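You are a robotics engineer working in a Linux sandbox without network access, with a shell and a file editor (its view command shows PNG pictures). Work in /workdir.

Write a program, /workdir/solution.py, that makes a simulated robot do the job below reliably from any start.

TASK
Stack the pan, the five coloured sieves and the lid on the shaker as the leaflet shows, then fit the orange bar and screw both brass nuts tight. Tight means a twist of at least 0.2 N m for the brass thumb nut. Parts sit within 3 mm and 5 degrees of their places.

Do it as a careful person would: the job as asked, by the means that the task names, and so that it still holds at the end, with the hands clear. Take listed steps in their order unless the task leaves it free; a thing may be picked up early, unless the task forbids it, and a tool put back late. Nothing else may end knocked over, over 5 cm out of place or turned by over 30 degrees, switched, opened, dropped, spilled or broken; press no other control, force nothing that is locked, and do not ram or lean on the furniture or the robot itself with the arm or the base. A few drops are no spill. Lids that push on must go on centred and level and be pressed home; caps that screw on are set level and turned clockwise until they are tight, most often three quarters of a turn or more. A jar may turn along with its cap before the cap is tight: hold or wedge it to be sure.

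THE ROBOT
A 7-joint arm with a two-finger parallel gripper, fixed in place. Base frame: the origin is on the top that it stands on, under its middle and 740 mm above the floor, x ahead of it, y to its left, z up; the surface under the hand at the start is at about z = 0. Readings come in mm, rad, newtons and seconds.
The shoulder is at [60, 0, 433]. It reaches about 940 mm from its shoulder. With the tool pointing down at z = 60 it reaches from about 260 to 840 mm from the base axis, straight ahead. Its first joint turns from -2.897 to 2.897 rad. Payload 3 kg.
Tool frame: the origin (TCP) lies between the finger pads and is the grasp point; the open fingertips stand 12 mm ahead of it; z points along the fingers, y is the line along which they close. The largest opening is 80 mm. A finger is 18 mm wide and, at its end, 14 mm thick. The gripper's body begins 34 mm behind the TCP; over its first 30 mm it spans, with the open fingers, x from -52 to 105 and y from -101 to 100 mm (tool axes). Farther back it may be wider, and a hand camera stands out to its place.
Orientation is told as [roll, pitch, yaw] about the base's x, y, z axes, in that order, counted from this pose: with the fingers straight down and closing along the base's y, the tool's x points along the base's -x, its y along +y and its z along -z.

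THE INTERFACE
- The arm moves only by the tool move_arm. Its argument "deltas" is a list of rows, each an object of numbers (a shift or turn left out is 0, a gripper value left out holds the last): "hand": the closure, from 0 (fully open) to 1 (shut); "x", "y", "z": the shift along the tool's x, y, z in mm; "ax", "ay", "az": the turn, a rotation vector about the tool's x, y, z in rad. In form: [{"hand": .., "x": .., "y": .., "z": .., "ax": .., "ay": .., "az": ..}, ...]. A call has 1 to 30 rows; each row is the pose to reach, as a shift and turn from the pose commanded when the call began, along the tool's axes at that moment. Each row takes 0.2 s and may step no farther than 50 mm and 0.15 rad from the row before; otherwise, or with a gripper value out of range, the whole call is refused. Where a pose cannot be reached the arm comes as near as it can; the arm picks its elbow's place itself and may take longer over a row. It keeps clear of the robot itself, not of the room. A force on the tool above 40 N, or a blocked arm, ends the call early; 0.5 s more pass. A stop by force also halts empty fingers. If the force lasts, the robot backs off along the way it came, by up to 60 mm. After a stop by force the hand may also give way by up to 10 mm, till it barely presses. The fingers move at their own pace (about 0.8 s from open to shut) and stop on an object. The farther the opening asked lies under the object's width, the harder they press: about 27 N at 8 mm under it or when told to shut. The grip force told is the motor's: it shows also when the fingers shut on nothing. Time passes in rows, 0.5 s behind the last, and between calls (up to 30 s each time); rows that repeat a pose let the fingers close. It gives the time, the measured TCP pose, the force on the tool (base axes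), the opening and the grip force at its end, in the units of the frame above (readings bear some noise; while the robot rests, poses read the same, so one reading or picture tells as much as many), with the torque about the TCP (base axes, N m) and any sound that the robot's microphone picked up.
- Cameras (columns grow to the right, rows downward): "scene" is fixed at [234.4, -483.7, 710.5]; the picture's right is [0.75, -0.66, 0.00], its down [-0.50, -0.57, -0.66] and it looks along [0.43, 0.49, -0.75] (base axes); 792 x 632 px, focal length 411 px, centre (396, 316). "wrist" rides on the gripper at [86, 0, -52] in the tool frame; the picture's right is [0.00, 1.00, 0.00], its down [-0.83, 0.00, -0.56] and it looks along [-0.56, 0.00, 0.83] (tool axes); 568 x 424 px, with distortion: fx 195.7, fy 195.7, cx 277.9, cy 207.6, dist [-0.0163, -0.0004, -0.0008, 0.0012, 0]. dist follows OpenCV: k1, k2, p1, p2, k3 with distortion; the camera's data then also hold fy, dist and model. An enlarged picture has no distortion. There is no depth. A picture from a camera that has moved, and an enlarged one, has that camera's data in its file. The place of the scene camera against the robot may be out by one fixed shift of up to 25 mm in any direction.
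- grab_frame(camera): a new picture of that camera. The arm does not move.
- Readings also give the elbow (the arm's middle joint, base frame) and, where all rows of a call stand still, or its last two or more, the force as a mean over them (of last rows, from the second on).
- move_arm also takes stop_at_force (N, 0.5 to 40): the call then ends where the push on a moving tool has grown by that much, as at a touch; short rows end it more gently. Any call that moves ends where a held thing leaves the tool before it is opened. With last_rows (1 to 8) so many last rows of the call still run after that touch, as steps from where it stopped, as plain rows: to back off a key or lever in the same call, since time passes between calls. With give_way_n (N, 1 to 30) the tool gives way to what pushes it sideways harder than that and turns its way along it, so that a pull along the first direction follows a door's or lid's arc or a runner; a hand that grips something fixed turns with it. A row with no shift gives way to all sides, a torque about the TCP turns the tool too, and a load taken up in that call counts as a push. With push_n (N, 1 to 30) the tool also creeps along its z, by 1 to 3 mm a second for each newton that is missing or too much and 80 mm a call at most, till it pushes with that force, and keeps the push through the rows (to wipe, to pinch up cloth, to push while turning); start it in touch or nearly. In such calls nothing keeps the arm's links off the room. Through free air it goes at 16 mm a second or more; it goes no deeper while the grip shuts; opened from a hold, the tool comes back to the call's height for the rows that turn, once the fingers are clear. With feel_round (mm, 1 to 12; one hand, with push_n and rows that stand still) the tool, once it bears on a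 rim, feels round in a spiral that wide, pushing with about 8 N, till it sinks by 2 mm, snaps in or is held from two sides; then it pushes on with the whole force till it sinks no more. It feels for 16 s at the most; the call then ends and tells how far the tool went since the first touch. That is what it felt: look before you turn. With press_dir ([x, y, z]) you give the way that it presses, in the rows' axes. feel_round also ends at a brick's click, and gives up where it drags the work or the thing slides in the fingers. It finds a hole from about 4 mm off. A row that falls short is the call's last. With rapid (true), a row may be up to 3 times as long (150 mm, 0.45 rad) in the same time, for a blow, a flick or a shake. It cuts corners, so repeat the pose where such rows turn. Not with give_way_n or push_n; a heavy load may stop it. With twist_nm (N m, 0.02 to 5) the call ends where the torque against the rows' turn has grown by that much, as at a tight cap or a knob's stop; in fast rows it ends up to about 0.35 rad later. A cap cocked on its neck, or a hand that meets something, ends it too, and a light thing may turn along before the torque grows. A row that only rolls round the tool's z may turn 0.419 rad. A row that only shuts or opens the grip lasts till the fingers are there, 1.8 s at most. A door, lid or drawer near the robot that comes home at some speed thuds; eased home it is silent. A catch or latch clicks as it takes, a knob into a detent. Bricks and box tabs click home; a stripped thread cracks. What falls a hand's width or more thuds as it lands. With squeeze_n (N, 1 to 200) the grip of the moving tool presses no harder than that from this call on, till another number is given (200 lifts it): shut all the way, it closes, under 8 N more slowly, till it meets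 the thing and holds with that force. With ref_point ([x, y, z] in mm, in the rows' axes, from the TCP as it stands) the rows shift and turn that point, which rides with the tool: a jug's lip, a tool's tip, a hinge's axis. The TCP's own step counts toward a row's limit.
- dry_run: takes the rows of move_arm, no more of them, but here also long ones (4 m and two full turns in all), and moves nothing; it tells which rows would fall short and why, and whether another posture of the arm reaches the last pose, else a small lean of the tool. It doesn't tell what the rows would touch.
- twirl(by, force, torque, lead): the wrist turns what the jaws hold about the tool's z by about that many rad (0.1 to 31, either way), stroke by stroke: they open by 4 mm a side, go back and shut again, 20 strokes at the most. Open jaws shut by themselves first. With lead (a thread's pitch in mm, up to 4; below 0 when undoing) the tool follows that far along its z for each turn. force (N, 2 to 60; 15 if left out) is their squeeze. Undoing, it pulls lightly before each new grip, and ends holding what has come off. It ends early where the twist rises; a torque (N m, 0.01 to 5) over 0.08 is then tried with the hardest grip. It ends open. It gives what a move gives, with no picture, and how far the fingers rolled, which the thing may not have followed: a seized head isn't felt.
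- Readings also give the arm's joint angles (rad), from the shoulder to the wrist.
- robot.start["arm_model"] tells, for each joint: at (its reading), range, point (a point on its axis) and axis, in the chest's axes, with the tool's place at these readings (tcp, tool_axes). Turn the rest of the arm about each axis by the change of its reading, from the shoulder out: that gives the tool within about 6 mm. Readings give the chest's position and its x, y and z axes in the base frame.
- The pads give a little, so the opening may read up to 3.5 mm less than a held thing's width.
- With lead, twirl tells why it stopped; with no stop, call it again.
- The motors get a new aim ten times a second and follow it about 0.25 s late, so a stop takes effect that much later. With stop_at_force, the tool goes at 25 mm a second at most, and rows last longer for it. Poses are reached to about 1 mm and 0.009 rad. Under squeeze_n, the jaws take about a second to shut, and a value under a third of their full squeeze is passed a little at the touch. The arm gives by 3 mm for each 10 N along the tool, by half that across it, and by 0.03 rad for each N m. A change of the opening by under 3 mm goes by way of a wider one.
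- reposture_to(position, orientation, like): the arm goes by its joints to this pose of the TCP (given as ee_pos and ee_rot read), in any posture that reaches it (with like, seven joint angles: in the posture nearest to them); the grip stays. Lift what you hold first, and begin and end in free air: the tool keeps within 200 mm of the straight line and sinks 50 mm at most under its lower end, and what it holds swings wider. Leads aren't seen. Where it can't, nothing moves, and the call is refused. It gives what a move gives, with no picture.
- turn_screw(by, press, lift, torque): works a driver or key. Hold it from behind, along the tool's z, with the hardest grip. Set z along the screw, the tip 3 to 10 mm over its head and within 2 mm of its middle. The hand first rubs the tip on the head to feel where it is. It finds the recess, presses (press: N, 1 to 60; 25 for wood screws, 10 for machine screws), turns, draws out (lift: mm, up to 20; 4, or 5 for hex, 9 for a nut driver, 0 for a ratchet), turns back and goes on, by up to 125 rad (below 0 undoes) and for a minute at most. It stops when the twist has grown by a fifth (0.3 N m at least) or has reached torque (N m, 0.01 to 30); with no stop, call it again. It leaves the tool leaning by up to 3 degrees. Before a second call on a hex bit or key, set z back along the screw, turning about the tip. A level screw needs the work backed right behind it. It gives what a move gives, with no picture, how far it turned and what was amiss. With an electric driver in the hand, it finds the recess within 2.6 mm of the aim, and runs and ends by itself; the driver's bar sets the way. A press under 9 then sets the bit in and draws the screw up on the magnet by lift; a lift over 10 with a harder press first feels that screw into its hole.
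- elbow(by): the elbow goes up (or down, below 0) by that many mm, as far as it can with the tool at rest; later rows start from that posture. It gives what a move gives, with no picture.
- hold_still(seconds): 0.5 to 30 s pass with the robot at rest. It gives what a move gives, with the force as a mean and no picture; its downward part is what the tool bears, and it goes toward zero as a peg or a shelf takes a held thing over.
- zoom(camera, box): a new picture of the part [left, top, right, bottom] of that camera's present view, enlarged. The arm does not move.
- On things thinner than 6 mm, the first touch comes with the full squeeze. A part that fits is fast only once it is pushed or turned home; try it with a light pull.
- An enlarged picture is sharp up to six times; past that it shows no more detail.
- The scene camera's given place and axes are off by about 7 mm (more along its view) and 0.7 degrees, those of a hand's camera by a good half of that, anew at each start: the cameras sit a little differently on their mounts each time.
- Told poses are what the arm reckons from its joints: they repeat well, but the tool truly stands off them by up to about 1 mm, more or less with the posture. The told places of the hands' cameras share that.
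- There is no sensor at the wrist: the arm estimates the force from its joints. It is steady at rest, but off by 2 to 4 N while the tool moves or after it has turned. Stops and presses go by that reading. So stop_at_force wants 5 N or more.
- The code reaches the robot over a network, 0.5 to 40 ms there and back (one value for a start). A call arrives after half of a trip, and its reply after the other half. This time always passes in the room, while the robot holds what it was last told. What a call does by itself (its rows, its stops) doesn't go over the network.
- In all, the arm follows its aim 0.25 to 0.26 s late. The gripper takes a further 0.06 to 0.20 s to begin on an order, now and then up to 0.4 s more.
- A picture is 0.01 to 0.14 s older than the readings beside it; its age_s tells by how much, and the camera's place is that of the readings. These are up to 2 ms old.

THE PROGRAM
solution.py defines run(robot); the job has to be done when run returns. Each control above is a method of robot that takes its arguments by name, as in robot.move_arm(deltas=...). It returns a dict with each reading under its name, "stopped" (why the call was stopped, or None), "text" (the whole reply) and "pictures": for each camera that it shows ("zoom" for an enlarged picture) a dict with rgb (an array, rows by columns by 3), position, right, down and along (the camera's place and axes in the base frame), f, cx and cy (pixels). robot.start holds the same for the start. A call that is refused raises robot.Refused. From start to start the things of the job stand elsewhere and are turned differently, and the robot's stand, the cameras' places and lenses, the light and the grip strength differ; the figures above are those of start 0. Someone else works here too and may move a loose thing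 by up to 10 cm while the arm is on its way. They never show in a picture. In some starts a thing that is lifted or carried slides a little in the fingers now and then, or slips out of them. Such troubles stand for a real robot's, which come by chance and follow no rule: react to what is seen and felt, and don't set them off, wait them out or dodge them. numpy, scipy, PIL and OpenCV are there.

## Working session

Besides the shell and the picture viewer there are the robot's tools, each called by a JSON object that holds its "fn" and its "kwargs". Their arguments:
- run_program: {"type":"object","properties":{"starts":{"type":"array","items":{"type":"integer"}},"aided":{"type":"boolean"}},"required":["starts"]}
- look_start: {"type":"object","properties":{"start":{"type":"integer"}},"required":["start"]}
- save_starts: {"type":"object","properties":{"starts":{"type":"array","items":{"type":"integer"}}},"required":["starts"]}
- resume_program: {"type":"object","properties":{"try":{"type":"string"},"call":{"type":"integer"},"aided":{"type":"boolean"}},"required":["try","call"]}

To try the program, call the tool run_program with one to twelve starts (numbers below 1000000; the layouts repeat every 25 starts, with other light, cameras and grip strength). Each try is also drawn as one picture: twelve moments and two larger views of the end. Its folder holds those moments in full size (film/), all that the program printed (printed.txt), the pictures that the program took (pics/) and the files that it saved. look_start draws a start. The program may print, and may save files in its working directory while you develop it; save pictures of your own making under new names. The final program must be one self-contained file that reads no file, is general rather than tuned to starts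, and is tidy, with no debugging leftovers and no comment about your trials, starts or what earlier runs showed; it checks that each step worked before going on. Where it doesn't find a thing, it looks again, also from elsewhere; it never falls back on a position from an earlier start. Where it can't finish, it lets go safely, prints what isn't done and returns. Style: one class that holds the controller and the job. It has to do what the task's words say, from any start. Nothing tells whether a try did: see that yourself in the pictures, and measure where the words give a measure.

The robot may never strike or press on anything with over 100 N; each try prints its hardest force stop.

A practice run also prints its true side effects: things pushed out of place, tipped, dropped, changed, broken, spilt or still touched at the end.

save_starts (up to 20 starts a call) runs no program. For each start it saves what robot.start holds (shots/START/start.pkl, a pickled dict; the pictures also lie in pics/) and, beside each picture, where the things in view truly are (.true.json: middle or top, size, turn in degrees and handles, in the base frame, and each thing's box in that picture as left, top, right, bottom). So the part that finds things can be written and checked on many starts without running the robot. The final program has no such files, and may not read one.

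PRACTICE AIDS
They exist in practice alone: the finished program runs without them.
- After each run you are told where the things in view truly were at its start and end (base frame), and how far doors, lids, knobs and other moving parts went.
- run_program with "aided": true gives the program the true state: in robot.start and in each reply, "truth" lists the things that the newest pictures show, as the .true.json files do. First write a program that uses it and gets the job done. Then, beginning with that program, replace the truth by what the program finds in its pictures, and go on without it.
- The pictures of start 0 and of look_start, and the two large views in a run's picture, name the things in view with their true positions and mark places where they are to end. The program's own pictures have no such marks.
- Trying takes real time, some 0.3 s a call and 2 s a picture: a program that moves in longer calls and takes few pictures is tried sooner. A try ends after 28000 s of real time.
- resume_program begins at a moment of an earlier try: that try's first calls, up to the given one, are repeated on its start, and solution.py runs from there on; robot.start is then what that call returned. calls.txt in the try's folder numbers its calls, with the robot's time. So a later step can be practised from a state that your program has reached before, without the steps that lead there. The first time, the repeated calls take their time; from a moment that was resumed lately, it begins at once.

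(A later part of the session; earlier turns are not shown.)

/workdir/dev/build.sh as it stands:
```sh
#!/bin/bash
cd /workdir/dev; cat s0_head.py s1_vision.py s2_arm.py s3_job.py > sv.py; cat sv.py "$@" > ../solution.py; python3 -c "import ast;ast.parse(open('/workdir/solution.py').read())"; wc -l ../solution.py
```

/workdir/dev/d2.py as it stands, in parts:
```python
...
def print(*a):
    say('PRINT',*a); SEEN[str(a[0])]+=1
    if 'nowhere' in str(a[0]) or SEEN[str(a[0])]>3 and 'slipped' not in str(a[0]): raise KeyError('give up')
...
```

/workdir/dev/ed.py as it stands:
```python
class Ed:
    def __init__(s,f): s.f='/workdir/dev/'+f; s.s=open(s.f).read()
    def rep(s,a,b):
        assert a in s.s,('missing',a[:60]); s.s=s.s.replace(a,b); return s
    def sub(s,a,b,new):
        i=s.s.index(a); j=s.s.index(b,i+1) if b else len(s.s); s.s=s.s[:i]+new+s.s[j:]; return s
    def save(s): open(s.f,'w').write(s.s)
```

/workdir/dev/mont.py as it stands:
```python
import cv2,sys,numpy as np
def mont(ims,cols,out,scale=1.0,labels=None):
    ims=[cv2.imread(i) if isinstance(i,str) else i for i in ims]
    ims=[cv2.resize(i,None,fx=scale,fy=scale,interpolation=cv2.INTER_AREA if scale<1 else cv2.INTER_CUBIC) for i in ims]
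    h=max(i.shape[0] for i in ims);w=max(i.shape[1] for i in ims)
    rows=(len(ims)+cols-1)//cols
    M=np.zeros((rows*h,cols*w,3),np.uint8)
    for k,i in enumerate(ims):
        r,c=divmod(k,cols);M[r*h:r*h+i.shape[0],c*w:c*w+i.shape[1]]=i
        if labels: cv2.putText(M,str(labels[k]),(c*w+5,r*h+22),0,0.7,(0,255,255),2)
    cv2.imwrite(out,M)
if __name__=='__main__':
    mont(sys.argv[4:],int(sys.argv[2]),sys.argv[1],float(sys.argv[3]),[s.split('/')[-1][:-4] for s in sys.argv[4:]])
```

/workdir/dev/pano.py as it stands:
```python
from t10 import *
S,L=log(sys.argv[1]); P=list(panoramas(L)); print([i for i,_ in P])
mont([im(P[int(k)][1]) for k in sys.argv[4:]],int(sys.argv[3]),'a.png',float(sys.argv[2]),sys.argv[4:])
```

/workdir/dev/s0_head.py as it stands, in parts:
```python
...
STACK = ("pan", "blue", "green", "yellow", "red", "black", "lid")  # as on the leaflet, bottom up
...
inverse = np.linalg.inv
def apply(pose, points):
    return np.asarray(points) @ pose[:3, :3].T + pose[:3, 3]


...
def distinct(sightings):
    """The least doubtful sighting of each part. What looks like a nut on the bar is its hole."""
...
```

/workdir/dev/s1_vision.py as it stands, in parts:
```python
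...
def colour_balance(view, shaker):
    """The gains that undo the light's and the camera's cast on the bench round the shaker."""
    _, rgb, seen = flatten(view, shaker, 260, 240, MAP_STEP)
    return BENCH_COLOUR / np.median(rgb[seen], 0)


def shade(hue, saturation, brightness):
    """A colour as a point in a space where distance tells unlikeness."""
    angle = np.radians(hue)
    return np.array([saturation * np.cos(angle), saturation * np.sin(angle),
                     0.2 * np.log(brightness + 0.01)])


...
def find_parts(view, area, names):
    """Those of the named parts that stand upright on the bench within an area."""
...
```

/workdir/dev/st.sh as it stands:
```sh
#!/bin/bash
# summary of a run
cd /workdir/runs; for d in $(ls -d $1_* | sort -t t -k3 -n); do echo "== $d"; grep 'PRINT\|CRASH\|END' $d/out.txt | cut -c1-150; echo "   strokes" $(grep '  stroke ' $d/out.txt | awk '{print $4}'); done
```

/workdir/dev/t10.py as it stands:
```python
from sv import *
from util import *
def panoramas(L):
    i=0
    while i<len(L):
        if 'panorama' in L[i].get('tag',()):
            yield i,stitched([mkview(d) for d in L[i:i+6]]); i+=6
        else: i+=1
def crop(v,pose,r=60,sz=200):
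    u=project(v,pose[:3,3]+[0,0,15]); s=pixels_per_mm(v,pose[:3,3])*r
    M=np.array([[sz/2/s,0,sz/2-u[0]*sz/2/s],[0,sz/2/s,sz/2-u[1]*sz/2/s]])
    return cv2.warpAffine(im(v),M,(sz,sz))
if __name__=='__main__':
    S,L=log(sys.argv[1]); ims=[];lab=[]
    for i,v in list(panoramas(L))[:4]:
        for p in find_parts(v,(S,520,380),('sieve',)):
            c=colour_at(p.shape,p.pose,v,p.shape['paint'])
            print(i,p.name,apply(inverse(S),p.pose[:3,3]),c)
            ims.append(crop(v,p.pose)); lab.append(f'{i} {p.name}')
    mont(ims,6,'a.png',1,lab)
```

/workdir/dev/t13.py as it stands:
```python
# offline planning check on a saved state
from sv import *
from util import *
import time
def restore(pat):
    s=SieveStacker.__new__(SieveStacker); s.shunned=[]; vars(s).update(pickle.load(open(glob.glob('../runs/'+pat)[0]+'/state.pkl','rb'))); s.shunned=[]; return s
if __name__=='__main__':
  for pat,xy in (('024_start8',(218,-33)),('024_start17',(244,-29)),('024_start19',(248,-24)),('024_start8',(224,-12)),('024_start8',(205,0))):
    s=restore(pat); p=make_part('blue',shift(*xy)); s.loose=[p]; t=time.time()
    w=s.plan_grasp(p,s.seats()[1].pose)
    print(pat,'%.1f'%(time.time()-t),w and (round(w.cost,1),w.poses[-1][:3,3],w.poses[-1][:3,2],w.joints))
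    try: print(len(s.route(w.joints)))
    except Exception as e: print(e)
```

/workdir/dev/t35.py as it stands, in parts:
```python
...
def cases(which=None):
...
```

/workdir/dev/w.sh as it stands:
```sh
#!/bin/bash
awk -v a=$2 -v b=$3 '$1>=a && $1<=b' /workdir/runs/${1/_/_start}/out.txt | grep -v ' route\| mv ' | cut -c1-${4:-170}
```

```bash
cd /workdir/dev && python3 - <<'EOF'
from ed import Ed
Ed('s1_vision.py').rep("0.2 * np.log(brightness + 0.01)","0.3 * np.log(brightness + 0.01)").save()
EOF
./build.sh d2.py && cat > t44.py <<'EOF'
from t35 import *
from collections import Counter
want=Counter(list(STACK)+['bar','nut','nut'])
import sys
k=int(sys.argv[1]); worst={}
for i,(s,S,v,foot,line) in enumerate(cases()):
    if i%2!=k: continue
    v.balance=colour_balance(v,S)
    P=[]
    for p in find_parts(v,(S,520,380),want):
        x,y,_=abs(apply(inverse(S),p.pose[:3,3]))
        if x>100 or y>60: P.append(p)
    P=distinct(P); got=Counter(p.name for p in P)
    if got!=want: print(s,'missing',dict(want-got),'extra',dict(got-want),[(p.name,round(p.doubt,2)) for p in P if p.name in (got-want)],v.balance.round(2))
print('done')
EOF
(python3 t44.py 0 > o0.txt 2>&1 & python3 t44.py 1 > o1.txt 2>&1; wait); cat o0.txt o1.txt
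```

```text
1694 ../solution.py
9 missing {'yellow': 1} extra {} [] [1.01 0.98 0.91]
16 missing {'nut': 1} extra {} [] [0.94 0.93 0.92]
309 missing {'yellow': 1} extra {} [] [1.21 1.19 1.16]
323 missing {'yellow': 1} extra {} [] [1.03 1.06 1.14]
331 missing {'black': 1} extra {} [] [1.16 1.15 1.17]
341 missing {'nut': 1} extra {} [] [1.42 1.44 1.39]
355 missing {'yellow': 1} extra {} [] [0.88 0.91 0.97]
359 missing {'yellow': 1} extra {} [] [1.   0.98 0.93]
done
302 missing {'nut': 1} extra {} [] [0.99 0.98 0.99]
308 missing {'pan': 1} extra {} [] [0.97 0.87 0.78]
316 missing {'nut': 1} extra {} [] [0.89 0.87 0.83]
334 missing {'yellow': 1} extra {} [] [1.   1.01 1.04]
344 missing {'yellow': 1} extra {} [] [0.84 0.99 1.11]
348 missing {'yellow': 1} extra {} [] [0.97 1.   1.02]
352 missing {'nut': 1} extra {} [] [0.95 0.95 0.96]
354 missing {'pan': 1} extra {} [] [1.24 1.21 1.16]
done
```

```bash
cd /workdir/dev && mkdir -p old && cat s0_v052.py s1_v052.py s2_arm.py s3_v052.py > old/sv.py && cp t10.py t35.py util.py old/ 2>/dev/null; sed 's/    v.balance=colour_balance(v,S)/    v.balance=np.ones(3)/' t44.py > old/t44.py; head -5 t10.py; (python3 old/t44.py 0 > o0.txt 2>&1 & python3 old/t44.py 1 > o1.txt 2>&1; wait); cat o0.txt o1.txt | cut -c1-110
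```

```text
from sv import *
from util import *
def panoramas(L):
    i=0
    while i<len(L):
Traceback (most recent call last):
  File "/workdir/dev/old/t44.py", line 1, in <module>
    from t35 import *
  File "/workdir/dev/old/t35.py", line 1, in <module>
    from t10 import *
  File "/workdir/dev/old/t10.py", line 2, in <module>
    from util import *
  File "/workdir/dev/old/util.py", line 2, in <module>
    from mont import mont
ModuleNotFoundError: No module named 'mont'
Traceback (most recent call last):
  File "/workdir/dev/old/t44.py", line 1, in <module>
    from t35 import *
  File "/workdir/dev/old/t35.py", line 1, in <module>
    from t10 import *
  File "/workdir/dev/old/t10.py", line 2, in <module>
    from util import *
  File "/workdir/dev/old/util.py", line 2, in <module>
    from mont import mont
ModuleNotFoundError: No module named 'mont'
```

```bash
cd /workdir/dev && cp mont.py old/; (python3 old/t44.py 0 > o0.txt 2>&1 & python3 old/t44.py 1 > o1.txt 2>&1; wait); cat o0.txt o1.txt | cut -c1-80
```

```text
9 missing {'yellow': 1} extra {} [] [1. 1. 1.]
16 missing {'nut': 1} extra {} [] [1. 1. 1.]
309 missing {'yellow': 1} extra {} [] [1. 1. 1.]
323 missing {'yellow': 1} extra {} [] [1. 1. 1.]
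331 missing {'black': 1} extra {} [] [1. 1. 1.]
339 missing {} extra {'nut': 1} [('nut', np.float64(0.32)), ('nut', np.float64(0
341 missing {'nut': 1} extra {} [] [1. 1. 1.]
349 missing {} extra {'nut': 1} [('nut', np.float64(0.19)), ('nut', np.float64(0
353 missing {'nut': 1} extra {} [] [1. 1. 1.]
355 missing {'yellow': 1} extra {} [] [1. 1. 1.]
359 missing {'yellow': 1} extra {} [] [1. 1. 1.]
done
302 missing {'nut': 1} extra {} [] [1. 1. 1.]
308 missing {'pan': 1} extra {} [] [1. 1. 1.]
316 missing {'nut': 1} extra {} [] [1. 1. 1.]
334 missing {'yellow': 1} extra {'nut': 1} [('nut', np.float64(0.19)), ('nut', n
344 missing {'yellow': 1, 'black': 1} extra {'nut': 1} [('nut', np.float64(0.3))
348 missing {'yellow': 1} extra {} [] [1. 1. 1.]
352 missing {'nut': 1} extra {} [] [1. 1. 1.]
354 missing {'pan': 1} extra {} [] [1. 1. 1.]
done
```

{"fn": "run_program", "kwargs": {"starts": [361,362,363,364,365,366,367,368,369,370,371,372]}}

```text
start 361: the program ran to its end; ended at 596 s after 441 calls; force stops 0; side effects: none; picture: runs/053_start361/film.png
truly, at the start (base frame, mm): sieve pan middle [764.0, -349.0, 15.0], turned 60.0 degrees; blue sieve middle [221.0, -41.0, 15.0], turned -88.0 degrees; green sieve middle [509.0, -522.0, 15.0], turned -23.0 degrees; yellow sieve middle [461.0, 10.0, 15.0], turned -38.0 degrees; red sieve middle [355.0, -125.0, 15.0], turned -5.0 degrees; black sieve middle [413.0, 144.0, 15.0], turned 131.0 degrees; sieve lid middle [671.0, -281.0, 14.0], turned -40.0 degrees; clamp bar middle [580.0, -117.0, 6.0], turned -62.0 degrees; brass thumb nut middle [707.0, -457.0, 7.0], turned 76.0 degrees; brass thumb nut middle [625.0, -510.0, 7.0], turned -121.0 degrees; sieve leaflet middle [748.0, -33.0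, 133.0], turned -47.0 degrees
truly, at the end (base frame, mm): sieve pan middle [506.0, -216.0, 51.0], turned 137.0 degrees; blue sieve middle [506.0, -216.0, 75.0], turned -90.0 degrees; green sieve middle [506.0, -216.0, 99.0], turned 7.0 degrees; yellow sieve middle [506.0, -216.0, 123.0], turned -80.0 degrees; red sieve middle [506.0, -216.0, 147.0], turned -14.0 degrees; black sieve middle [507.0, -216.0, 171.0], turned 70.0 degrees; sieve lid middle [507.0, -216.0, 194.0], turned -6.0 degrees; clamp bar middle [507.0, -216.0, 214.0], turned -45.0 degrees; brass thumb nut middle [453.0, -163.0, 227.0], turned -110.0 degrees; brass thumb nut middle [558.0, -268.0, 227.0], turned -128.0 degrees; sieve leaflet middle [748.0, -33.0, 133.0], turned -47.0 degrees; bearing bar middle [772.0, -468.0, 15.0], turned -45.0 degrees

start 362: the program ran to its end; ended at 958 s after 650 calls; force stops 0; side effects: none; picture: runs/053_start362/film.png
truly, at the start (base frame, mm): sieve pan middle [305.0, 786.0, 15.0], turned 36.0 degrees; blue sieve middle [-45.0, 263.0, 15.0], turned 26.0 degrees; green sieve middle [332.0, 575.0, 15.0], turned -45.0 degrees; yellow sieve middle [316.0, 352.0, 15.0], turned -178.0 degrees; red sieve middle [108.0, 298.0, 15.0], turned 53.0 degrees; black sieve middle [-170.0, 388.0, 15.0], turned 54.0 degrees; sieve lid middle [219.0, 677.0, 14.0], turned 18.0 degrees; clamp bar middle [48.0, 528.0, 6.0], turned 26.0 degrees; brass thumb nut middle [457.0, 462.0, 7.0], turned 45.0 degrees; brass thumb nut middle [476.0, 601.0, 7.0], turned 116.0 degrees
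truly, at the end (base frame, mm): sieve pan middle [180.0, 470.0, 51.0], turned 143.0 degrees; blue sieve middle [180.0, 470.0, 75.0], turned 26.0 degrees; green sieve middle [180.0, 470.0, 99.0], turned 1.0 degrees; yellow sieve middle [180.0, 470.0, 123.0], turned -162.0 degrees; red sieve middle [180.0, 470.0, 147.0], turned -22.0 degrees; black sieve middle [180.0, 471.0, 171.0], turned -38.0 degrees; sieve lid middle [180.0, 471.0, 194.0], turned 10.0 degrees; clamp bar middle [180.0, 471.0, 214.0], turned 45.0 degrees; brass thumb nut middle [128.0, 418.0, 227.0], turned -19.0 degrees; brass thumb nut middle [233.0, 523.0, 227.0], turned 111.0 degrees; sieve leaflet middle [11.0, 716.0, 133.0], turned 46.0 degrees; bearing bar middle [433.0, 737.0, 15.0], turned 45.0 degrees

start 363: the program ran to its end; ended at 575 s after 425 calls; force stops 0; side effects: none; picture: runs/053_start363/film.png
truly, at the start (base frame, mm): sieve pan middle [765.0, -312.0, 15.0], turned -172.0 degrees; blue sieve middle [240.0, -71.0, 15.0], turned -106.0 degrees; green sieve middle [538.0, -563.0, 15.0], turned -93.0 degrees; yellow sieve middle [634.0, -129.0, 15.0], turned 64.0 degrees; red sieve middle [395.0, -98.0, 15.0], turned 9.0 degrees; black sieve middle [471.0, -1.0, 15.0], turned 44.0 degrees; sieve lid middle [558.0, -358.0, 14.0], turned -55.0 degrees; clamp bar middle [342.0, -296.0, 6.0], turned -105.0 degrees; brass thumb nut middle [448.0, -401.0, 7.0], turned -131.0 degrees; brass thumb nut middle [515.0, -442.0, 7.0], turned 140.0 degrees
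truly, at the end (base frame, mm): sieve pan middle [505.0, -215.0, 51.0], turned -97.0 degrees; blue sieve middle [505.0, -215.0, 75.0], turned -107.0 degrees; green sieve middle [505.0, -215.0, 99.0], turned -49.0 degrees; yellow sieve middle [505.0, -215.0, 123.0], turned 33.0 degrees; red sieve middle [506.0, -215.0, 147.0], turned -5.0 degrees; black sieve middle [506.0, -216.0, 171.0], turned -17.0 degrees; sieve lid middle [507.0, -216.0, 194.0], turned 20.0 degrees; clamp bar middle [506.0, -216.0, 214.0], turned -45.0 degrees; brass thumb nut middle [558.0, -268.0, 227.0], turned -158.0 degrees; brass thumb nut middle [453.0, -163.0, 227.0], turned 120.0 degrees; sieve leaflet middle [738.0, 26.0, 133.0], turned -39.0 degrees; bearing bar middle [772.0, -468.0, 15.0], turned -45.0 degrees

start 364: the program ran to its end; ended at 570 s after 411 calls; force stops 0; side effects: none; picture: runs/053_start364/film.png
truly, at the start (base frame, mm): sieve pan middle [326.0, -735.0, 15.0], turned 62.0 degrees; blue sieve middle [12.0, -177.0, 15.0], turned -117.0 degrees; green sieve middle [24.0, -604.0, 15.0], turned -15.0 degrees; yellow sieve middle [216.0, -275.0, 15.0], turned 150.0 degrees; red sieve middle [58.0, -287.0, 15.0], turned -68.0 degrees; black sieve middle [-65.0, -414.0, 15.0], turned 16.0 degrees; sieve lid middle [235.0, -625.0, 14.0], turned -90.0 degrees; clamp bar middle [239.0, -448.0, 6.0], turned -66.0 degrees; brass thumb nut middle [107.0, -645.0, 7.0], turned -167.0 degrees; brass thumb nut middle [-26.0, -791.0, 7.0], turned -84.0 degrees; sieve leaflet middle [435.0, -424.0, 133.0], turned -96.0 degrees
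truly, at the end (base frame, mm): sieve pan middle [106.0, -460.0, 51.0], turned 94.0 degrees; blue sieve middle [105.0, -460.0, 75.0], turned 172.0 degrees; green sieve middle [105.0, -460.0, 99.0], turned 15.0 degrees; yellow sieve middle [105.0, -460.0, 123.0], turned 75.0 degrees; red sieve middle [105.0, -460.0, 147.0], turned -129.0 degrees; black sieve middle [105.0, -460.0, 171.0], turned 17.0 degrees; sieve lid middle [105.0, -460.0, 194.0], turned -105.0 degrees; clamp bar middle [105.0, -459.0, 214.0], turned -90.0 degrees; brass thumb nut middle [105.0, -386.0, 227.0], turned 123.0 degrees; brass thumb nut middle [105.0, -534.0, 227.0], turned -110.0 degrees; sieve leaflet middle [435.0, -424.0, 133.0], turned -96.0 degrees; bearing bar middle [115.0, -827.0, 15.0], turned -90.0 degrees

start 365: the program ran to its end; ended at 592 s after 427 calls; force stops 0; side effects: none; picture: runs/053_start365/film.png
truly, at the start (base frame, mm): sieve pan middle [757.0, 302.0, 15.0], turned 97.0 degrees; blue sieve middle [277.0, 146.0, 15.0], turned 130.0 degrees; green sieve middle [585.0, 9.0, 15.0], turned 108.0 degrees; yellow sieve middle [318.0, 293.0, 15.0], turned 26.0 degrees; red sieve middle [455.0, 68.0, 15.0], turned -117.0 degrees; black sieve middle [141.0, 243.0, 15.0], turned 10.0 degrees; sieve lid middle [712.0, 104.0, 14.0], turned -72.0 degrees; clamp bar middle [496.0, 343.0, 6.0], turned -20.0 degrees; brass thumb nut middle [667.0, 308.0, 7.0], turned -94.0 degrees; brass thumb nut middle [688.0, 381.0, 7.0], turned 16.0 degrees; sieve leaflet middle [387.0, 533.0, 133.0], turned -4.0 degrees
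truly, at the end (base frame, mm): sieve pan middle [460.0, 205.0, 51.0], turned 172.0 degrees; blue sieve middle [460.0, 205.0, 75.0], turned -20.0 degrees; green sieve middle [460.0, 205.0, 99.0], turned 123.0 degrees; yellow sieve middle [460.0, 204.0, 123.0], turned 26.0 degrees; red sieve middle [460.0, 205.0, 147.0], turned -117.0 degrees; black sieve middle [461.0, 204.0, 171.0], turned -77.0 degrees; sieve lid middle [461.0, 205.0, 194.0], turned -42.0 degrees; clamp bar middle [461.0, 204.0, 214.0], turned 179.0 degrees; brass thumb nut middle [386.0, 205.0, 227.0], turned -90.0 degrees; brass thumb nut middle [534.0, 205.0, 227.0], turned -25.0 degrees; bearing bar middle [827.0, 215.0, 15.0], turned 0.0 degrees; sieve leaflet middle [387.0, 533.0, 133.0], turned -4.0 degrees

start 366: the program ran to its end; ended at 564 s after 404 calls; force stops 0; side effects: none; picture: runs/053_start366/film.png
truly, at the start (base frame, mm): sieve pan middle [717.0, -263.0, 15.0], turned 19.0 degrees; blue sieve middle [272.0, 40.0, 15.0], turned -55.0 degrees; green sieve middle [498.0, -368.0, 15.0], turned 121.0 degrees; yellow sieve middle [387.0, -35.0, 15.0], turned -37.0 degrees; red sieve middle [370.0, -319.0, 15.0], turned -98.0 degrees; black sieve middle [400.0, 142.0, 15.0], turned 140.0 degrees; sieve lid middle [444.0, -480.0, 14.0], turned -164.0 degrees; clamp bar middle [575.0, -75.0, 6.0], turned -53.0 degrees; brass thumb nut middle [608.0, -196.0, 7.0], turned 130.0 degrees; brass thumb nut middle [823.0, -311.0, 7.0], turned -32.0 degrees
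truly, at the end (base frame, mm): sieve pan middle [470.0, -180.0, 51.0], turned 20.0 degrees; blue sieve middle [471.0, -180.0, 75.0], turned 125.0 degrees; green sieve middle [471.0, -180.0, 99.0], turned 136.0 degrees; yellow sieve middle [470.0, -180.0, 123.0], turned -68.0 degrees; red sieve middle [470.0, -180.0, 147.0], turned -96.0 degrees; black sieve middle [470.0, -181.0, 171.0], turned 81.0 degrees; sieve lid middle [471.0, -180.0, 194.0], turned 166.0 degrees; clamp bar middle [471.0, -181.0, 214.0], turned -45.0 degrees; brass thumb nut middle [523.0, -233.0, 227.0], turned 132.0 degrees; brass thumb nut middle [418.0, -128.0, 227.0], turned 153.0 degrees; sieve leaflet middle [707.0, 51.0, 133.0], turned -54.0 degrees; bearing bar middle [737.0, -433.0, 15.0], turned -45.0 degrees

start 367: the program ran to its end; ended at 569 s after 411 calls; force stops 0; side effects: none; picture: runs/053_start367/film.png
truly, at the start (base frame, mm): sieve pan middle [860.0, -271.0, 15.0], turned -44.0 degrees; blue sieve middle [244.0, -29.0, 15.0], turned -47.0 degrees; green sieve middle [547.0, -415.0, 15.0], turned 120.0 degrees; yellow sieve middle [379.0, -274.0, 15.0], turned -126.0 degrees; red sieve middle [424.0, -39.0, 15.0], turned -73.0 degrees; black sieve middle [346.0, 104.0, 15.0], turned -132.0 degrees; sieve lid middle [687.0, -306.0, 14.0], turned -87.0 degrees; clamp bar middle [315.0, -175.0, 6.0], turned -130.0 degrees; brass thumb nut middle [486.0, -356.0, 7.0], turned 15.0 degrees; brass thumb nut middle [770.0, -380.0, 7.0], turned -60.0 degrees; sieve leaflet middle [741.0, 31.0, 133.0], turned -40.0 degrees
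truly, at the end (base frame, mm): sieve pan middle [506.0, -216.0, 51.0], turned -32.0 degrees; blue sieve middle [506.0, -215.0, 75.0], turned -33.0 degrees; green sieve middle [506.0, -215.0, 99.0], turned 134.0 degrees; yellow sieve middle [505.0, -215.0, 123.0], turned -126.0 degrees; red sieve middle [506.0, -216.0, 147.0], turned -102.0 degrees; black sieve middle [505.0, -216.0, 171.0], turned 168.0 degrees; sieve lid middle [505.0, -215.0, 194.0], turned -72.0 degrees; clamp bar middle [506.0, -216.0, 214.0], turned -45.0 degrees; brass thumb nut middle [558.0, -268.0, 227.0], turned -41.0 degrees; brass thumb nut middle [453.0, -163.0, 227.0], turned 96.0 degrees; sieve leaflet middle [741.0, 31.0, 133.0], turned -40.0 degrees; bearing bar middle [772.0, -468.0, 15.0], turned -45.0 degrees

start 368: the program ran to its end; ended at 595 s after 433 calls; force stops 0; side effects: none; picture: runs/053_start368/film.png
truly, at the start (base frame, mm): sieve pan middle [741.0, 332.0, 15.0], turned 144.0 degrees; blue sieve middle [277.0, 144.0, 15.0], turned -52.0 degrees; green sieve middle [637.0, -4.0, 15.0], turned -62.0 degrees; yellow sieve middle [340.0, 340.0, 15.0], turned -140.0 degrees; red sieve middle [484.0, 35.0, 15.0], turned 163.0 degrees; black sieve middle [161.0, 388.0, 15.0], turned -24.0 degrees; sieve lid middle [650.0, 211.0, 14.0], turned -177.0 degrees; clamp bar middle [577.0, 342.0, 6.0], turned 174.0 degrees; brass thumb nut middle [610.0, 113.0, 7.0], turned 162.0 degrees; brass thumb nut middle [758.0, 68.0, 7.0], turned -175.0 degrees
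truly, at the end (base frame, mm): sieve pan middle [460.0, 204.0, 51.0], turned -146.0 degrees; blue sieve middle [460.0, 205.0, 75.0], turned 158.0 degrees; green sieve middle [460.0, 205.0, 99.0], turned 50.0 degrees; yellow sieve middle [460.0, 205.0, 123.0], turned -126.0 degrees; red sieve middle [460.0, 205.0, 147.0], turned 162.0 degrees; black sieve middle [459.0, 205.0, 171.0], turned -85.0 degrees; sieve lid middle [459.0, 205.0, 194.0], turned 138.0 degrees; clamp bar middle [459.0, 205.0, 214.0], turned 180.0 degrees; brass thumb nut middle [386.0, 205.0, 227.0], turned 125.0 degrees; brass thumb nut middle [534.0, 205.0, 227.0], turned -164.0 degrees; sieve leaflet middle [505.0, 531.0, 133.0], turned 0.0 degrees; bearing bar middle [827.0, 215.0, 15.0], turned 0.0 degrees

start 369: the program ran to its end; ended at 615 s after 466 calls; force stops 0; side effects: none; picture: runs/053_start369/film.png
truly, at the start (base frame, mm): sieve pan middle [780.0, -347.0, 15.0], turned -48.0 degrees; blue sieve middle [248.0, -24.0, 15.0], turned -62.0 degrees; green sieve middle [421.0, -413.0, 15.0], turned -117.0 degrees; yellow sieve middle [479.0, -57.0, 15.0], turned -19.0 degrees; red sieve middle [305.0, -283.0, 15.0], turned 169.0 degrees; black sieve middle [351.0, 44.0, 15.0], turned -32.0 degrees; sieve lid middle [711.0, -242.0, 14.0], turned -75.0 degrees; clamp bar middle [468.0, -287.0, 6.0], turned 133.0 degrees; brass thumb nut middle [607.0, -468.0, 7.0], turned -156.0 degrees; brass thumb nut middle [638.0, -413.0, 7.0], turned 12.0 degrees; sieve leaflet middle [751.0, -42.0, 133.0], turned -46.0 degrees
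truly, at the end (base frame, mm): sieve pan middle [505.0, -216.0, 51.0], turned 27.0 degrees; blue sieve middle [506.0, -216.0, 75.0], turned -121.0 degrees; green sieve middle [506.0, -215.0, 99.0], turned -117.0 degrees; yellow sieve middle [506.0, -215.0, 123.0], turned -3.0 degrees; red sieve middle [506.0, -216.0, 147.0], turned 169.0 degrees; black sieve middle [506.0, -216.0, 171.0], turned -121.0 degrees; sieve lid middle [505.0, -216.0, 194.0], turned -90.0 degrees; clamp bar middle [505.0, -216.0, 214.0], turned 135.0 degrees; brass thumb nut middle [453.0, -163.0, 227.0], turned 148.0 degrees; brass thumb nut middle [558.0, -268.0, 227.0], turned 16.0 degrees; sieve leaflet middle [751.0, -42.0, 133.0], turned -46.0 degrees; bearing bar middle [772.0, -468.0, 15.0], turned -45.0 degrees

start 370: the program ran to its end; ended at 597 s after 441 calls; force stops 0; side effects: none; picture: runs/053_start370/film.png
truly, at the start (base frame, mm): sieve pan middle [874.0, -204.0, 15.0], turned 59.0 degrees; blue sieve middle [258.0, -3.0, 15.0], turned -74.0 degrees; green sieve middle [636.0, -424.0, 15.0], turned 126.0 degrees; yellow sieve middle [406.0, -312.0, 15.0], turned 86.0 degrees; red sieve middle [320.0, -197.0, 15.0], turned 7.0 degrees; black sieve middle [370.0, 108.0, 15.0], turned -37.0 degrees; sieve lid middle [698.0, -296.0, 14.0], turned -15.0 degrees; clamp bar middle [561.0, -120.0, 6.0], turned -31.0 degrees; brass thumb nut middle [453.0, -455.0, 7.0], turned 55.0 degrees; brass thumb nut middle [496.0, -398.0, 7.0], turned -176.0 degrees; sieve leaflet middle [658.0, 80.0, 133.0], turned -53.0 degrees
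truly, at the end (base frame, mm): sieve pan middle [505.0, -216.0, 51.0], turned 103.0 degrees; blue sieve middle [505.0, -216.0, 75.0], turned -106.0 degrees; green sieve middle [505.0, -216.0, 99.0], turned 66.0 degrees; yellow sieve middle [505.0, -216.0, 123.0], turned 87.0 degrees; red sieve middle [506.0, -215.0, 147.0], turned 5.0 degrees; black sieve middle [506.0, -216.0, 171.0], turned -97.0 degrees; sieve lid middle [506.0, -216.0, 194.0], turned 0.0 degrees; clamp bar middle [506.0, -216.0, 214.0], turned -45.0 degrees; brass thumb nut middle [453.0, -163.0, 227.0], turned 1.0 degrees; brass thumb nut middle [558.0, -268.0, 227.0], turned 145.0 degrees; bearing bar middle [772.0, -468.0, 15.0], turned -45.0 degrees; sieve leaflet middle [658.0, 80.0, 133.0], turned -53.0 degrees

start 371: the program ran to its end; ended at 608 s after 440 calls; force stops 0; side effects: none; picture: runs/053_start371/film.png
truly, at the start (base frame, mm): sieve pan middle [390.0, -362.0, 15.0], turned 61.0 degrees; blue sieve middle [211.0, 34.0, 15.0], turned -72.0 degrees; green sieve middle [608.0, -154.0, 15.0], turned 62.0 degrees; yellow sieve middle [321.0, -42.0, 15.0], turned -80.0 degrees; red sieve middle [482.0, -5.0, 15.0], turned -93.0 degrees; black sieve middle [349.0, 133.0, 15.0], turned 76.0 degrees; sieve lid middle [620.0, -321.0, 14.0], turned -10.0 degrees; clamp bar middle [760.0, -220.0, 6.0], turned 164.0 degrees; brass thumb nut middle [462.0, -298.0, 7.0], turned -136.0 degrees; brass thumb nut middle [492.0, -506.0, 7.0], turned -179.0 degrees
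truly, at the end (base frame, mm): sieve pan middle [435.0, -145.0, 51.0], turned 169.0 degrees; blue sieve middle [435.0, -145.0, 75.0], turned -73.0 degrees; green sieve middle [435.0, -145.0, 99.0], turned -88.0 degrees; yellow sieve middle [435.0, -145.0, 123.0], turned 100.0 degrees; red sieve middle [435.0, -145.0, 147.0], turned -2.0 degrees; black sieve middle [435.0, -145.0, 171.0], turned 1.0 degrees; sieve lid middle [435.0, -145.0, 194.0], turned -55.0 degrees; clamp bar middle [435.0, -145.0, 214.0], turned 135.0 degrees; brass thumb nut middle [487.0, -197.0, 227.0], turned -56.0 degrees; brass thumb nut middle [383.0, -93.0, 227.0], turned -168.0 degrees; bearing bar middle [701.0, -397.0, 15.0], turned -45.0 degrees; sieve leaflet middle [632.0, 132.0, 133.0], turned -40.0 degrees

start 372: the program ran to its end; ended at 546 s after 410 calls; force stops 0; side effects: none; picture: runs/053_start372/film.png
truly, at the start (base frame, mm): sieve pan middle [569.0, -538.0, 15.0], turned -164.0 degrees; blue sieve middle [475.0, -16.0, 15.0], turned -25.0 degrees; green sieve middle [619.0, -390.0, 15.0], turned -45.0 degrees; yellow sieve middle [626.0, -117.0, 15.0], turned 143.0 degrees; red sieve middle [318.0, -143.0, 15.0], turned -105.0 degrees; black sieve middle [342.0, 154.0, 15.0], turned -177.0 degrees; sieve lid middle [678.0, -297.0, 14.0], turned -35.0 degrees; clamp bar middle [496.0, -386.0, 6.0], turned -49.0 degrees; brass thumb nut middle [733.0, -362.0, 7.0], turned -33.0 degrees; brass thumb nut middle [739.0, -187.0, 7.0], turned -56.0 degrees; sieve leaflet middle [744.0, 20.0, 133.0], turned -44.0 degrees
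truly, at the end (base frame, mm): sieve pan middle [470.0, -181.0, 51.0], turned -60.0 degrees; blue sieve middle [470.0, -181.0, 75.0], turned 49.0 degrees; green sieve middle [470.0, -180.0, 99.0], turned -58.0 degrees; yellow sieve middle [470.0, -180.0, 123.0], turned 115.0 degrees; red sieve middle [470.0, -180.0, 147.0], turned -122.0 degrees; black sieve middle [470.0, -180.0, 171.0], turned 110.0 degrees; sieve lid middle [470.0, -180.0, 194.0], turned -83.0 degrees; clamp bar middle [470.0, -181.0, 214.0], turned -45.0 degrees; brass thumb nut middle [418.0, -128.0, 227.0], turned -35.0 degrees; brass thumb nut middle [523.0, -233.0, 227.0], turned -94.0 degrees; sieve leaflet middle [744.0, 20.0, 133.0], turned -44.0 degrees; bearing bar middle [737.0, -433.0, 15.0], turned -45.0 degrees
```

```bash
cd /workdir/dev && ./st.sh 053; cat ../runs/053_start362/printed.txt | head -20
```

```text
== 053_start361
 159.5 PRINT Setback: the yellow has shifted in the fingers
 247.4 PRINT Setback: the lid slipped out of the fingers
 595.9 PRINT The stack is built and clamped.
 595.9 END grip 43.5 real 784 shaker [ 505.75 -215.75] -45.0
   strokes 0.34+ 0.37+
== 053_start362
 122.7 PRINT Setback: the blue slipped out of the fingers
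 147.1 PRINT Setback: there is no clear way for the arm
 353.0 PRINT Setback: the hand can't get at the bar
 472.5 PRINT Setback: the hand can't get at the bar
 958.4 PRINT The stack is built and clamped.
 958.4 END grip 24.4 real 1273 shaker [180.35 470.38] 45.1
   strokes 0.35+ 0.26+ 0.32+
== 053_start363
 574.7 PRINT The stack is built and clamped.
 574.7 END grip 29.4 real 762 shaker [ 504.95 -216.93] -45.2
   strokes 0.50+ 0.28+ 0.36+
== 053_start364
 570.0 PRINT The stack is built and clamped.
 570.0 END grip 31.4 real 739 shaker [ 105.27 -459.94] -90.0
   strokes 0.45+ 0.45+
== 053_start365
 591.6 PRINT The stack is built and clamped.
 591.6 END grip 45.3 real 844 shaker [460.18 205.01] -0.1
   strokes 0.22+ 0.34+ 0.40+
== 053_start366
 564.4 PRINT The stack is built and clamped.
 564.4 END grip 41.5 real 804 shaker [ 470.75 -180.37] -45.0
   strokes 0.33+ 0.34+
== 053_start367
 569.2 PRINT The stack is built and clamped.
 569.2 END grip 36.4 real 761 shaker [ 505.37 -216.31] -45.0
   strokes 0.44+ 0.49+
== 053_start368
 123.8 PRINT Setback: the green slipped out of the fingers
 324.8 PRINT Setback: the nut slipped out of the fingers
 594.6 PRINT The stack is built and clamped.
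 594.6 END grip 23.3 real 824 shaker [459.83 204.47] -0.1
   strokes 0.39+ 0.32+
== 053_start369
 615.0 PRINT The stack is built and clamped.
 615.0 END grip 27.2 real 861 shaker [ 505.38 -215.35] -45.0
   strokes 0.29+ 0.24+ 0.33+ 0.36+
== 053_start370
 597.0 PRINT The stack is built and clamped.
 597.0 END grip 38.9 real 838 shaker [ 505.97 -215.07] -45.0
   strokes 0.41+ 0.40+
== 053_start371
 608.4 PRINT The stack is built and clamped.
 608.4 END grip 26.7 real 852 shaker [ 434.66 -144.63] -44.9
   strokes 0.38+ 0.26+ 0.42+
== 053_start372
 407.0 PRINT Setback: the nut slipped out of the fingers
 545.9 PRINT The stack is built and clamped.
 545.9 END grip 22.7 real 789 shaker [ 470.21 -180.85] -45.1
   strokes 0.34+ 0.39+
```

```bash
cd /workdir/dev && ./w.sh 053_362 110 160 230; echo ......; ./w.sh 053_362 335 700 200 | cut -c1-260 | head -60
```

```text
 110.9  plan plan_grasp 0.3s ('12.5', '(-204.5,49.5,77.0|z 0.000,0.000,-1.0|x -106)', '(-204.5,49.5,27.0|z 0.000,0.000,-1.0|x -106)', '[ 1.72  0.49 -0.03  2.72 -0.19 -0.07 -0.19]')
 114.6   exam 29 approach blue q0.93 True (-240.0,59.9,0.0|z 0.000,0.000,1.0|x -16) d [ 0.  -0.1  0. ]
 119.4   meas 30 has_hold/pick_up/pick_up blue q0.90 (-240.4,59.8,0.5|z -0.001,-0.001,1.0|x -16) d [-0.3 -0.2  0.5]
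 120.5  plan plan_delivery 0.3s ('5.3', '(-0.6,-161.9,117.6|z -0.001,-0.002,-1.0|x -180)', '(-0.6,-36.9,87.6|z -0.001,-0.002,-1.0|x -180)', '[ 0.87  0.4   0.08  2.59 -0.21  0.16  0.35]')
 122.7 PRINT Setback: the blue slipped out of the fingers
 125.1 FIT blue
 127.8  survey 14.1s yellow(12.4,-180.5,0.0) lid(173.8,119.0,0.0) bar(-52.7,134.2,0.0) red(-173.0,-70.8,0.0) green(181.0,-33.1,0.0) black(-306.1,189.7,0.0) blue(-136.4,92.0,0.0) nut(190.7,-202.1,0.0) nut(302.6,-117.0,0.0) leaflet 
 127.8  plan plan_grasp 0.1s ('8.1', '(-168.4,73.5,77.0|z -0.000,0.000,-1.0|x -60)', '(-168.4,73.5,27.0|z -0.000,0.000,-1.0|x -60)', '[ 1.7   0.52  0.    2.6   0.    0.02 -1.19]')
 141.0   exam 37 approach blue q0.98 True (-136.3,91.8,0.0|z 0.000,0.000,1.0|x 0) d [ 0.  -0.2  0. ]
 145.8   meas 38 has_hold/pick_up/pick_up blue q0.95 (-136.2,91.6,0.3|z 0.000,-0.001,1.0|x 0) d [ 0.1 -0.2  0.3]
 147.1  plan plan_delivery 0.3s ('5.8', '(-0.5,-162.1,116.3|z -0.002,-0.000,-1.0|x 0)', '(-0.5,-37.1,86.3|z -0.002,-0.000,-1.0|x 0)', '[ 0.86  0.41  0.08  2.58 -0.21  0.16 -2.79]')
 147.1 PRINT Setback: there is no clear way for the arm
 156.1 FIT blue
 156.1  plan plan_delivery 0.6s ('10.3', '(-0.5,-162.1,116.3|z -0.002,-0.000,-1.0|x 0)', '(-0.5,-37.1,86.3|z -0.002,-0.000,-1.0|x 0)', '[ 0.55  0.44  0.3   2.55 -0.65  0.21 -2.46]')
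......
 343.3  survey 10.3s bar(17.9,137.0,0.0) nut(190.3,-201.6,0.0) nut(302.1,-116.5,0.0) leaflet [ 60. 267. 132.] clutter 1074
 343.3  plan plan_grasp 0.3s None
 343.3  plan plan_touch 0.3s ('7.7', '(17.9,137.0,74.0|z -0.000,0.000,-1.0|x -68)', '(17.9,137.0,24.0|z -0.000,0.000,-1.0|x -68)', '[ 1.77  0.77 -0.23  2.    0.41  0.41 -1.52]')
 353.0   posture off [ 0.  0. 10.  9.  3.  3.  1.] [-0.05 -0.01  0.04  0.   -0.07 -0.01  0.05]
 353.0   exam 81 approach bar q0.99 True (18.6,136.2,0.0|z 0.000,0.000,1.0|x 164) d [-0.9  0.5  0. ]
 353.0  plan plan_grasp 0.4s None
 353.0  plan plan_grasp 0.4s None
 353.0  plan plan_grasp 0.3s None
 353.0  plan plan_grasp 0.4s None
 353.0  plan plan_grasp 0.3s None
 353.0  plan plan_grasp 0.3s None
 353.0  plan plan_grasp 0.3s None
 353.0  plan plan_grasp 0.4s None
 353.0  plan plan_grasp 0.4s None
 353.0  plan plan_grasp 0.4s None
 353.0  plan plan_grasp 0.4s None
 353.0 PRINT Setback: the hand can't get at the bar
 361.4 FIT bar
 364.8  survey 10.3s bar(19.1,136.7,0.0) nut(190.6,-202.1,0.0) nut(302.4,-117.2,0.0) leaflet [ 60. 267. 132.] clutter 1085
 369.3   exam 103 search bar q0.67 True (18.3,136.2,0.0|z 0.000,0.000,1.0|x 164) d [-0.2 -0.3  0. ]
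 369.3   exam 112 search bar q0.60 True (229.3,152.0,10.8|z -0.004,0.751,0.7|x 178) d [-13.   12.4  10.8]
 438.4   exam 129 search bar q0.55 True (-9.4,79.3,174.1|z 0.006,-0.174,1.0|x 0) d [-17.4   9.3 -11.9]
 438.4   exam 134 search bar q0.92 True (18.1,136.4,0.0|z 0.000,0.000,1.0|x 164) d [-0.  -0.4  0. ]
 438.4  plan plan_grasp 0.5s None
 438.4  plan plan_touch 0.7s ('12.6', '(18.1,136.4,74.0|z 0.000,0.000,-1.0|x -128)', '(18.1,136.4,24.0|z 0.000,0.000,-1.0|x -128)', '[ 1.77  0.77 -0.23  2.    0.41  0.41 -0.47]')
 472.5   posture off [0. 0. 8. 7. 3. 3. 1.] [-0.03 -0.01  0.03  0.   -0.05 -0.01  0.03]
 472.5   exam 135 approach bar q1.00 True (18.2,136.5,0.0|z 0.000,0.000,1.0|x 163) d [-0.1 -0.1  0. ]
 472.5  plan plan_grasp 0.3s None
 472.5  plan plan_grasp 0.3s None
 472.5  plan plan_grasp 0.3s None
 472.5  plan plan_grasp 0.3s None
 472.5  plan plan_grasp 0.4s None
 472.5  plan plan_grasp 0.3s None
 472.5  plan plan_grasp 0.3s None
 472.5  plan plan_grasp 0.3s None
 472.5  plan plan_grasp 0.4s None
 472.5  plan plan_grasp 0.4s None
 472.5  plan plan_grasp 0.3s None
 472.5 PRINT Setback: the hand can't get at the bar
 480.3 FIT bar
 484.1  survey 11.8s bar(18.1,136.5,0.0) nut(190.5,-202.0,0.0) nut(302.3,-116.9,0.0) leaflet [ 60. 267. 132.] clutter 1101
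 489.6   exam 157 search bar q0.69 True (18.5,136.7,0.0|z 0.000,0.000,1.0|x 164) d [-0.3 -0.8  0. ]
 571.7   exam 183 search bar q0.55 True (-9.7,79.1,175.0|z 0.018,-0.174,1.0|x 0) d [-17.7   9.1 -11. ]
 571.7   exam 188 search bar q0.91 True (18.0,136.6,0.0|z 0.000,0.000,1.0|x 164) d [ 0.2 -0.6  0. ]
 571.7  plan plan_grasp 0.4s None
 571.7  plan plan_touch 1.8s ('20.9', '(18.0,136.6,74.0|z -0.000,0.000,-1.0|x -42)', '(18.0,136.6,24.0|z -0.000,0.000,-1.0|x -42)', '[ 1.77  0.77 -0.23  2.    0.41  0.41 -1.97]')
 606.2   exam 189 approach bar q0.87 True (18.4,136.1,0.0|z 0.000,0.000,1.0|x 164) d [-0.5  0.4  0. ]
 606.2  plan plan_grasp 0.4s None
 606.2  plan plan_grasp 0.4s None
 606.2  plan plan_grasp 0.4s None
 606.2  plan plan_grasp 0.4s None
 606.2  plan plan_grasp 0.4s None
 606.2  plan plan_grasp 0.4s None
 606.2  plan plan_grasp 0.3s ('50.5', '(-49.4,122.0,65.7|z -0.144,0.042,-1.0|x -16)', '(-49.4,122.0,15.7|z -0.144,0.042,-1.0|x -16)', '[ 1.61  0.69 -0.03  2.16  0.41  0.39 -2.44]')
 632.1  survey 18.4s bar(-20.1,113.3,0.0) nut(189.9,-202.3,0.0) nut(302.7,-116.8,0.0) leaflet [ 60. 267. 132.] clutter 1082
 632.1  plan plan_grasp 0.3s ('50.2', '(-48.9,121.6,65.7|z -0.143,0.042,-1.0|x -16)', '(-48.9,121.6,15.7|z -0.143,0.042,-1.0|x -16)', '[ 1.61  0.69 -0.03  2.16  0.41  0.39 -2.44]')
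 643.0   posture off [ 0.  0. 11. 10.  4.  4.  1.] [-0.05 -0.    0.04  0.   -0.08 -0.01  0.05]
 643.0   exam 202 approach bar q0.99 True (-20.8,113.9,0.0|z 0.000,0.000,1.0|x 163) d [ 0.8 -0.4  0. ]
 647.6   meas 203 has_hold/pick_up/pick_up bar q0.92 (-20.2,114.0,-0.1|z -0.002,-0.003,1.0|x 164) d [-0.6 -0.3 -0.1]
 648.8  plan plan_delivery 0.1s ('15.3', '(-29.8,-124.8,270.8|z -0.151,0.002,-1.0|x 0)', '(-29.8,0.2,223.8|z -0.151,0.002,-1.0|x 0)', '[ 0.75 -0.07  0.34  2.59  0.1   0.76 -2.93]')
```

```bash
cd /workdir/dev && ls -t t*.py | head -50 | tr '\n' ' '; grep -l "plan_slide" t*.py; python3 pano.py 053_start362 0.8 1 2
```

```text
t44.py t43.py t42.py t40.py t41.py t39.py t38.py t37.py t36.py t35.py t34.py t33.py t32.py t31.py t22.py t30.py t29.py t28.py t27.py t26.py t25.py t24.py t23.py t21.py t20.py t19.py t18.py t16.py t17.py t15.py t14.py t13.py t12.py t11.py t10.py tmp.py t9.py t8.py t4.py t7.py t6.py t5.py t3.py t2.py t1.py t22.py
[11, 31, 75, 82, 88, 119, 136, 142, 173, 190, 196]
```

View /workdir/dev/a.png

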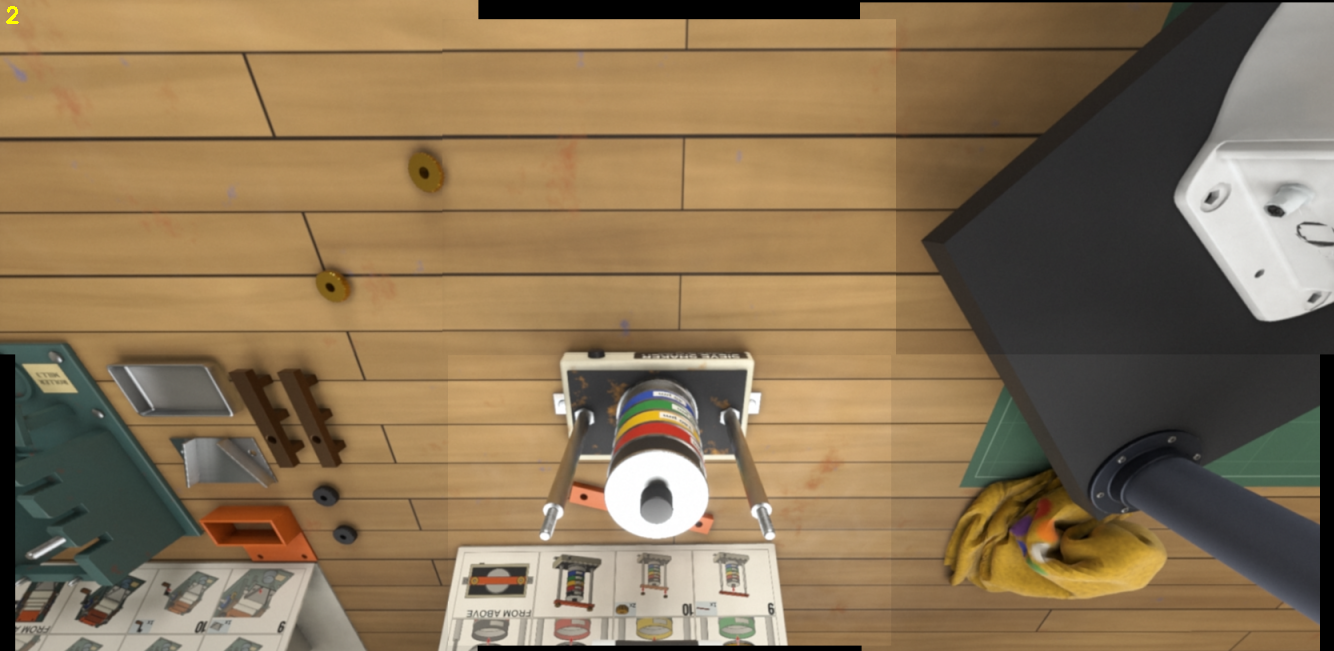

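```bash
cd /workdir/dev && cat t22.py; cat util.py | head -40
```

```text
from t13 import *
def check(s,p,keep=False):
    s.loose=[o for o in s.loose if keep and o.name!=p.name]+[p]; t=time.time(); seat=s.seats()[len(s.fitted)].pose
    w=s.plan_grasp(p,seat); print(p.name,p.pose[:2,3],'D %.0f'%np.hypot(*(p.pose[:2,3]-[60,0])),'grasp',w and (w.cost,tilt_of(w.poses[1])),round(time.time()-t,1))
    if w: return
    w=s.plan_touch(p); print('  touch',w and (w.cost,apply(inverse(p.pose),w.poses[1][:3,3]),np.pi-tilt_of(w.poses[1]),w.joints),round(time.time()-t,1))
    s.loose=s.loose[:-1]
    if w: s.joints=w.joints; r=s.plan_slide(p,w,seat); print('  pull',None if r is None else r[:3,3]@s.shaker[:3,:3],round(time.time()-t,1))
if __name__=='__main__':
  for pat,name,pose in (('028_start19','bar',shift(468,-287)@turn(z=np.radians(133))),('028_start2','nut',shift(569,-180)),('026_start12','bar',shift(48,528)@turn(z=np.radians(26)))):
    s=restore(pat); s.drift=np.zeros(2); s.set_shaker(s.shaker); check(s,make_part(name,pose))
  for xy in ((286,836),(240,858),(240,867),(240,875),(290,815)):
    s=restore('030_start12'); s.loose=[make_part(n,s.shaker@shift(x,y)) for n,x,y in (('lid',174,119),('green',181,-33))]
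    check(s,make_part('pan',shift(*xy)),True)
  for xy in ((286,836),(240,858),(240,867),(290,852),(340,833),(340,843)):
    s=restore('030_start23'); s.loose=[make_part(n,s.shaker@shift(x,y)) for n,x,y in (('lid',174,119),('green',181,-33))]
    check(s,make_part('pan',shift(*xy)),True)
import pickle,cv2,numpy as np,sys,glob
from mont import mont
np.set_printoptions(precision=2,suppress=True,linewidth=200)
def load(n):
    return pickle.load(open(glob.glob(f'/workdir/runs/{n:03d}_*/**/log.pkl',recursive=True)[0],'rb'))
def bgr(d): return np.ascontiguousarray(d['rgb'][...,::-1])
def views(path):
    import sv
    from types import SimpleNamespace
    S,L=pickle.load(open(path+'/log.pkl','rb')); out=[]
    for d in L:
        v=sv.make_view(dict(rgb=d['rgb'],right=d['axes'][0],down=d['axes'][1],along=d['axes'][2],position=d['eye'],f=d['f'],cx=0,cy=0))
        for k in d:
            if k!='rgb': setattr(v,k,d[k])
        out.append(v)
    return S,out
def im(v): return np.ascontiguousarray(v.rgb[...,::-1]).astype(np.uint8)
def draw(img,v,shape,T,col=(0,255,0)):
    import sv
    p,_=sv.outline(shape,T,v)
    for u in sv.project(v,sv.apply(T,p)): cv2.circle(img,(int(round(u[0]*4)),int(round(u[1]*4))),3,col,-1,cv2.LINE_AA,2)
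    return img
def mkview(d):
    import sv
    v=sv.make_view(dict(rgb=d['rgb'],right=d['axes'][0],down=d['axes'][1],along=d['axes'][2],position=d['eye'],f=d['f'],cx=0,cy=0))
    for k in d:
        if k not in('rgb','grain'): setattr(v,k,d[k])
    return v
def log(pat): return pickle.load(open(glob.glob('/workdir/runs/'+pat)[0]+'/log.pkl','rb'))
```

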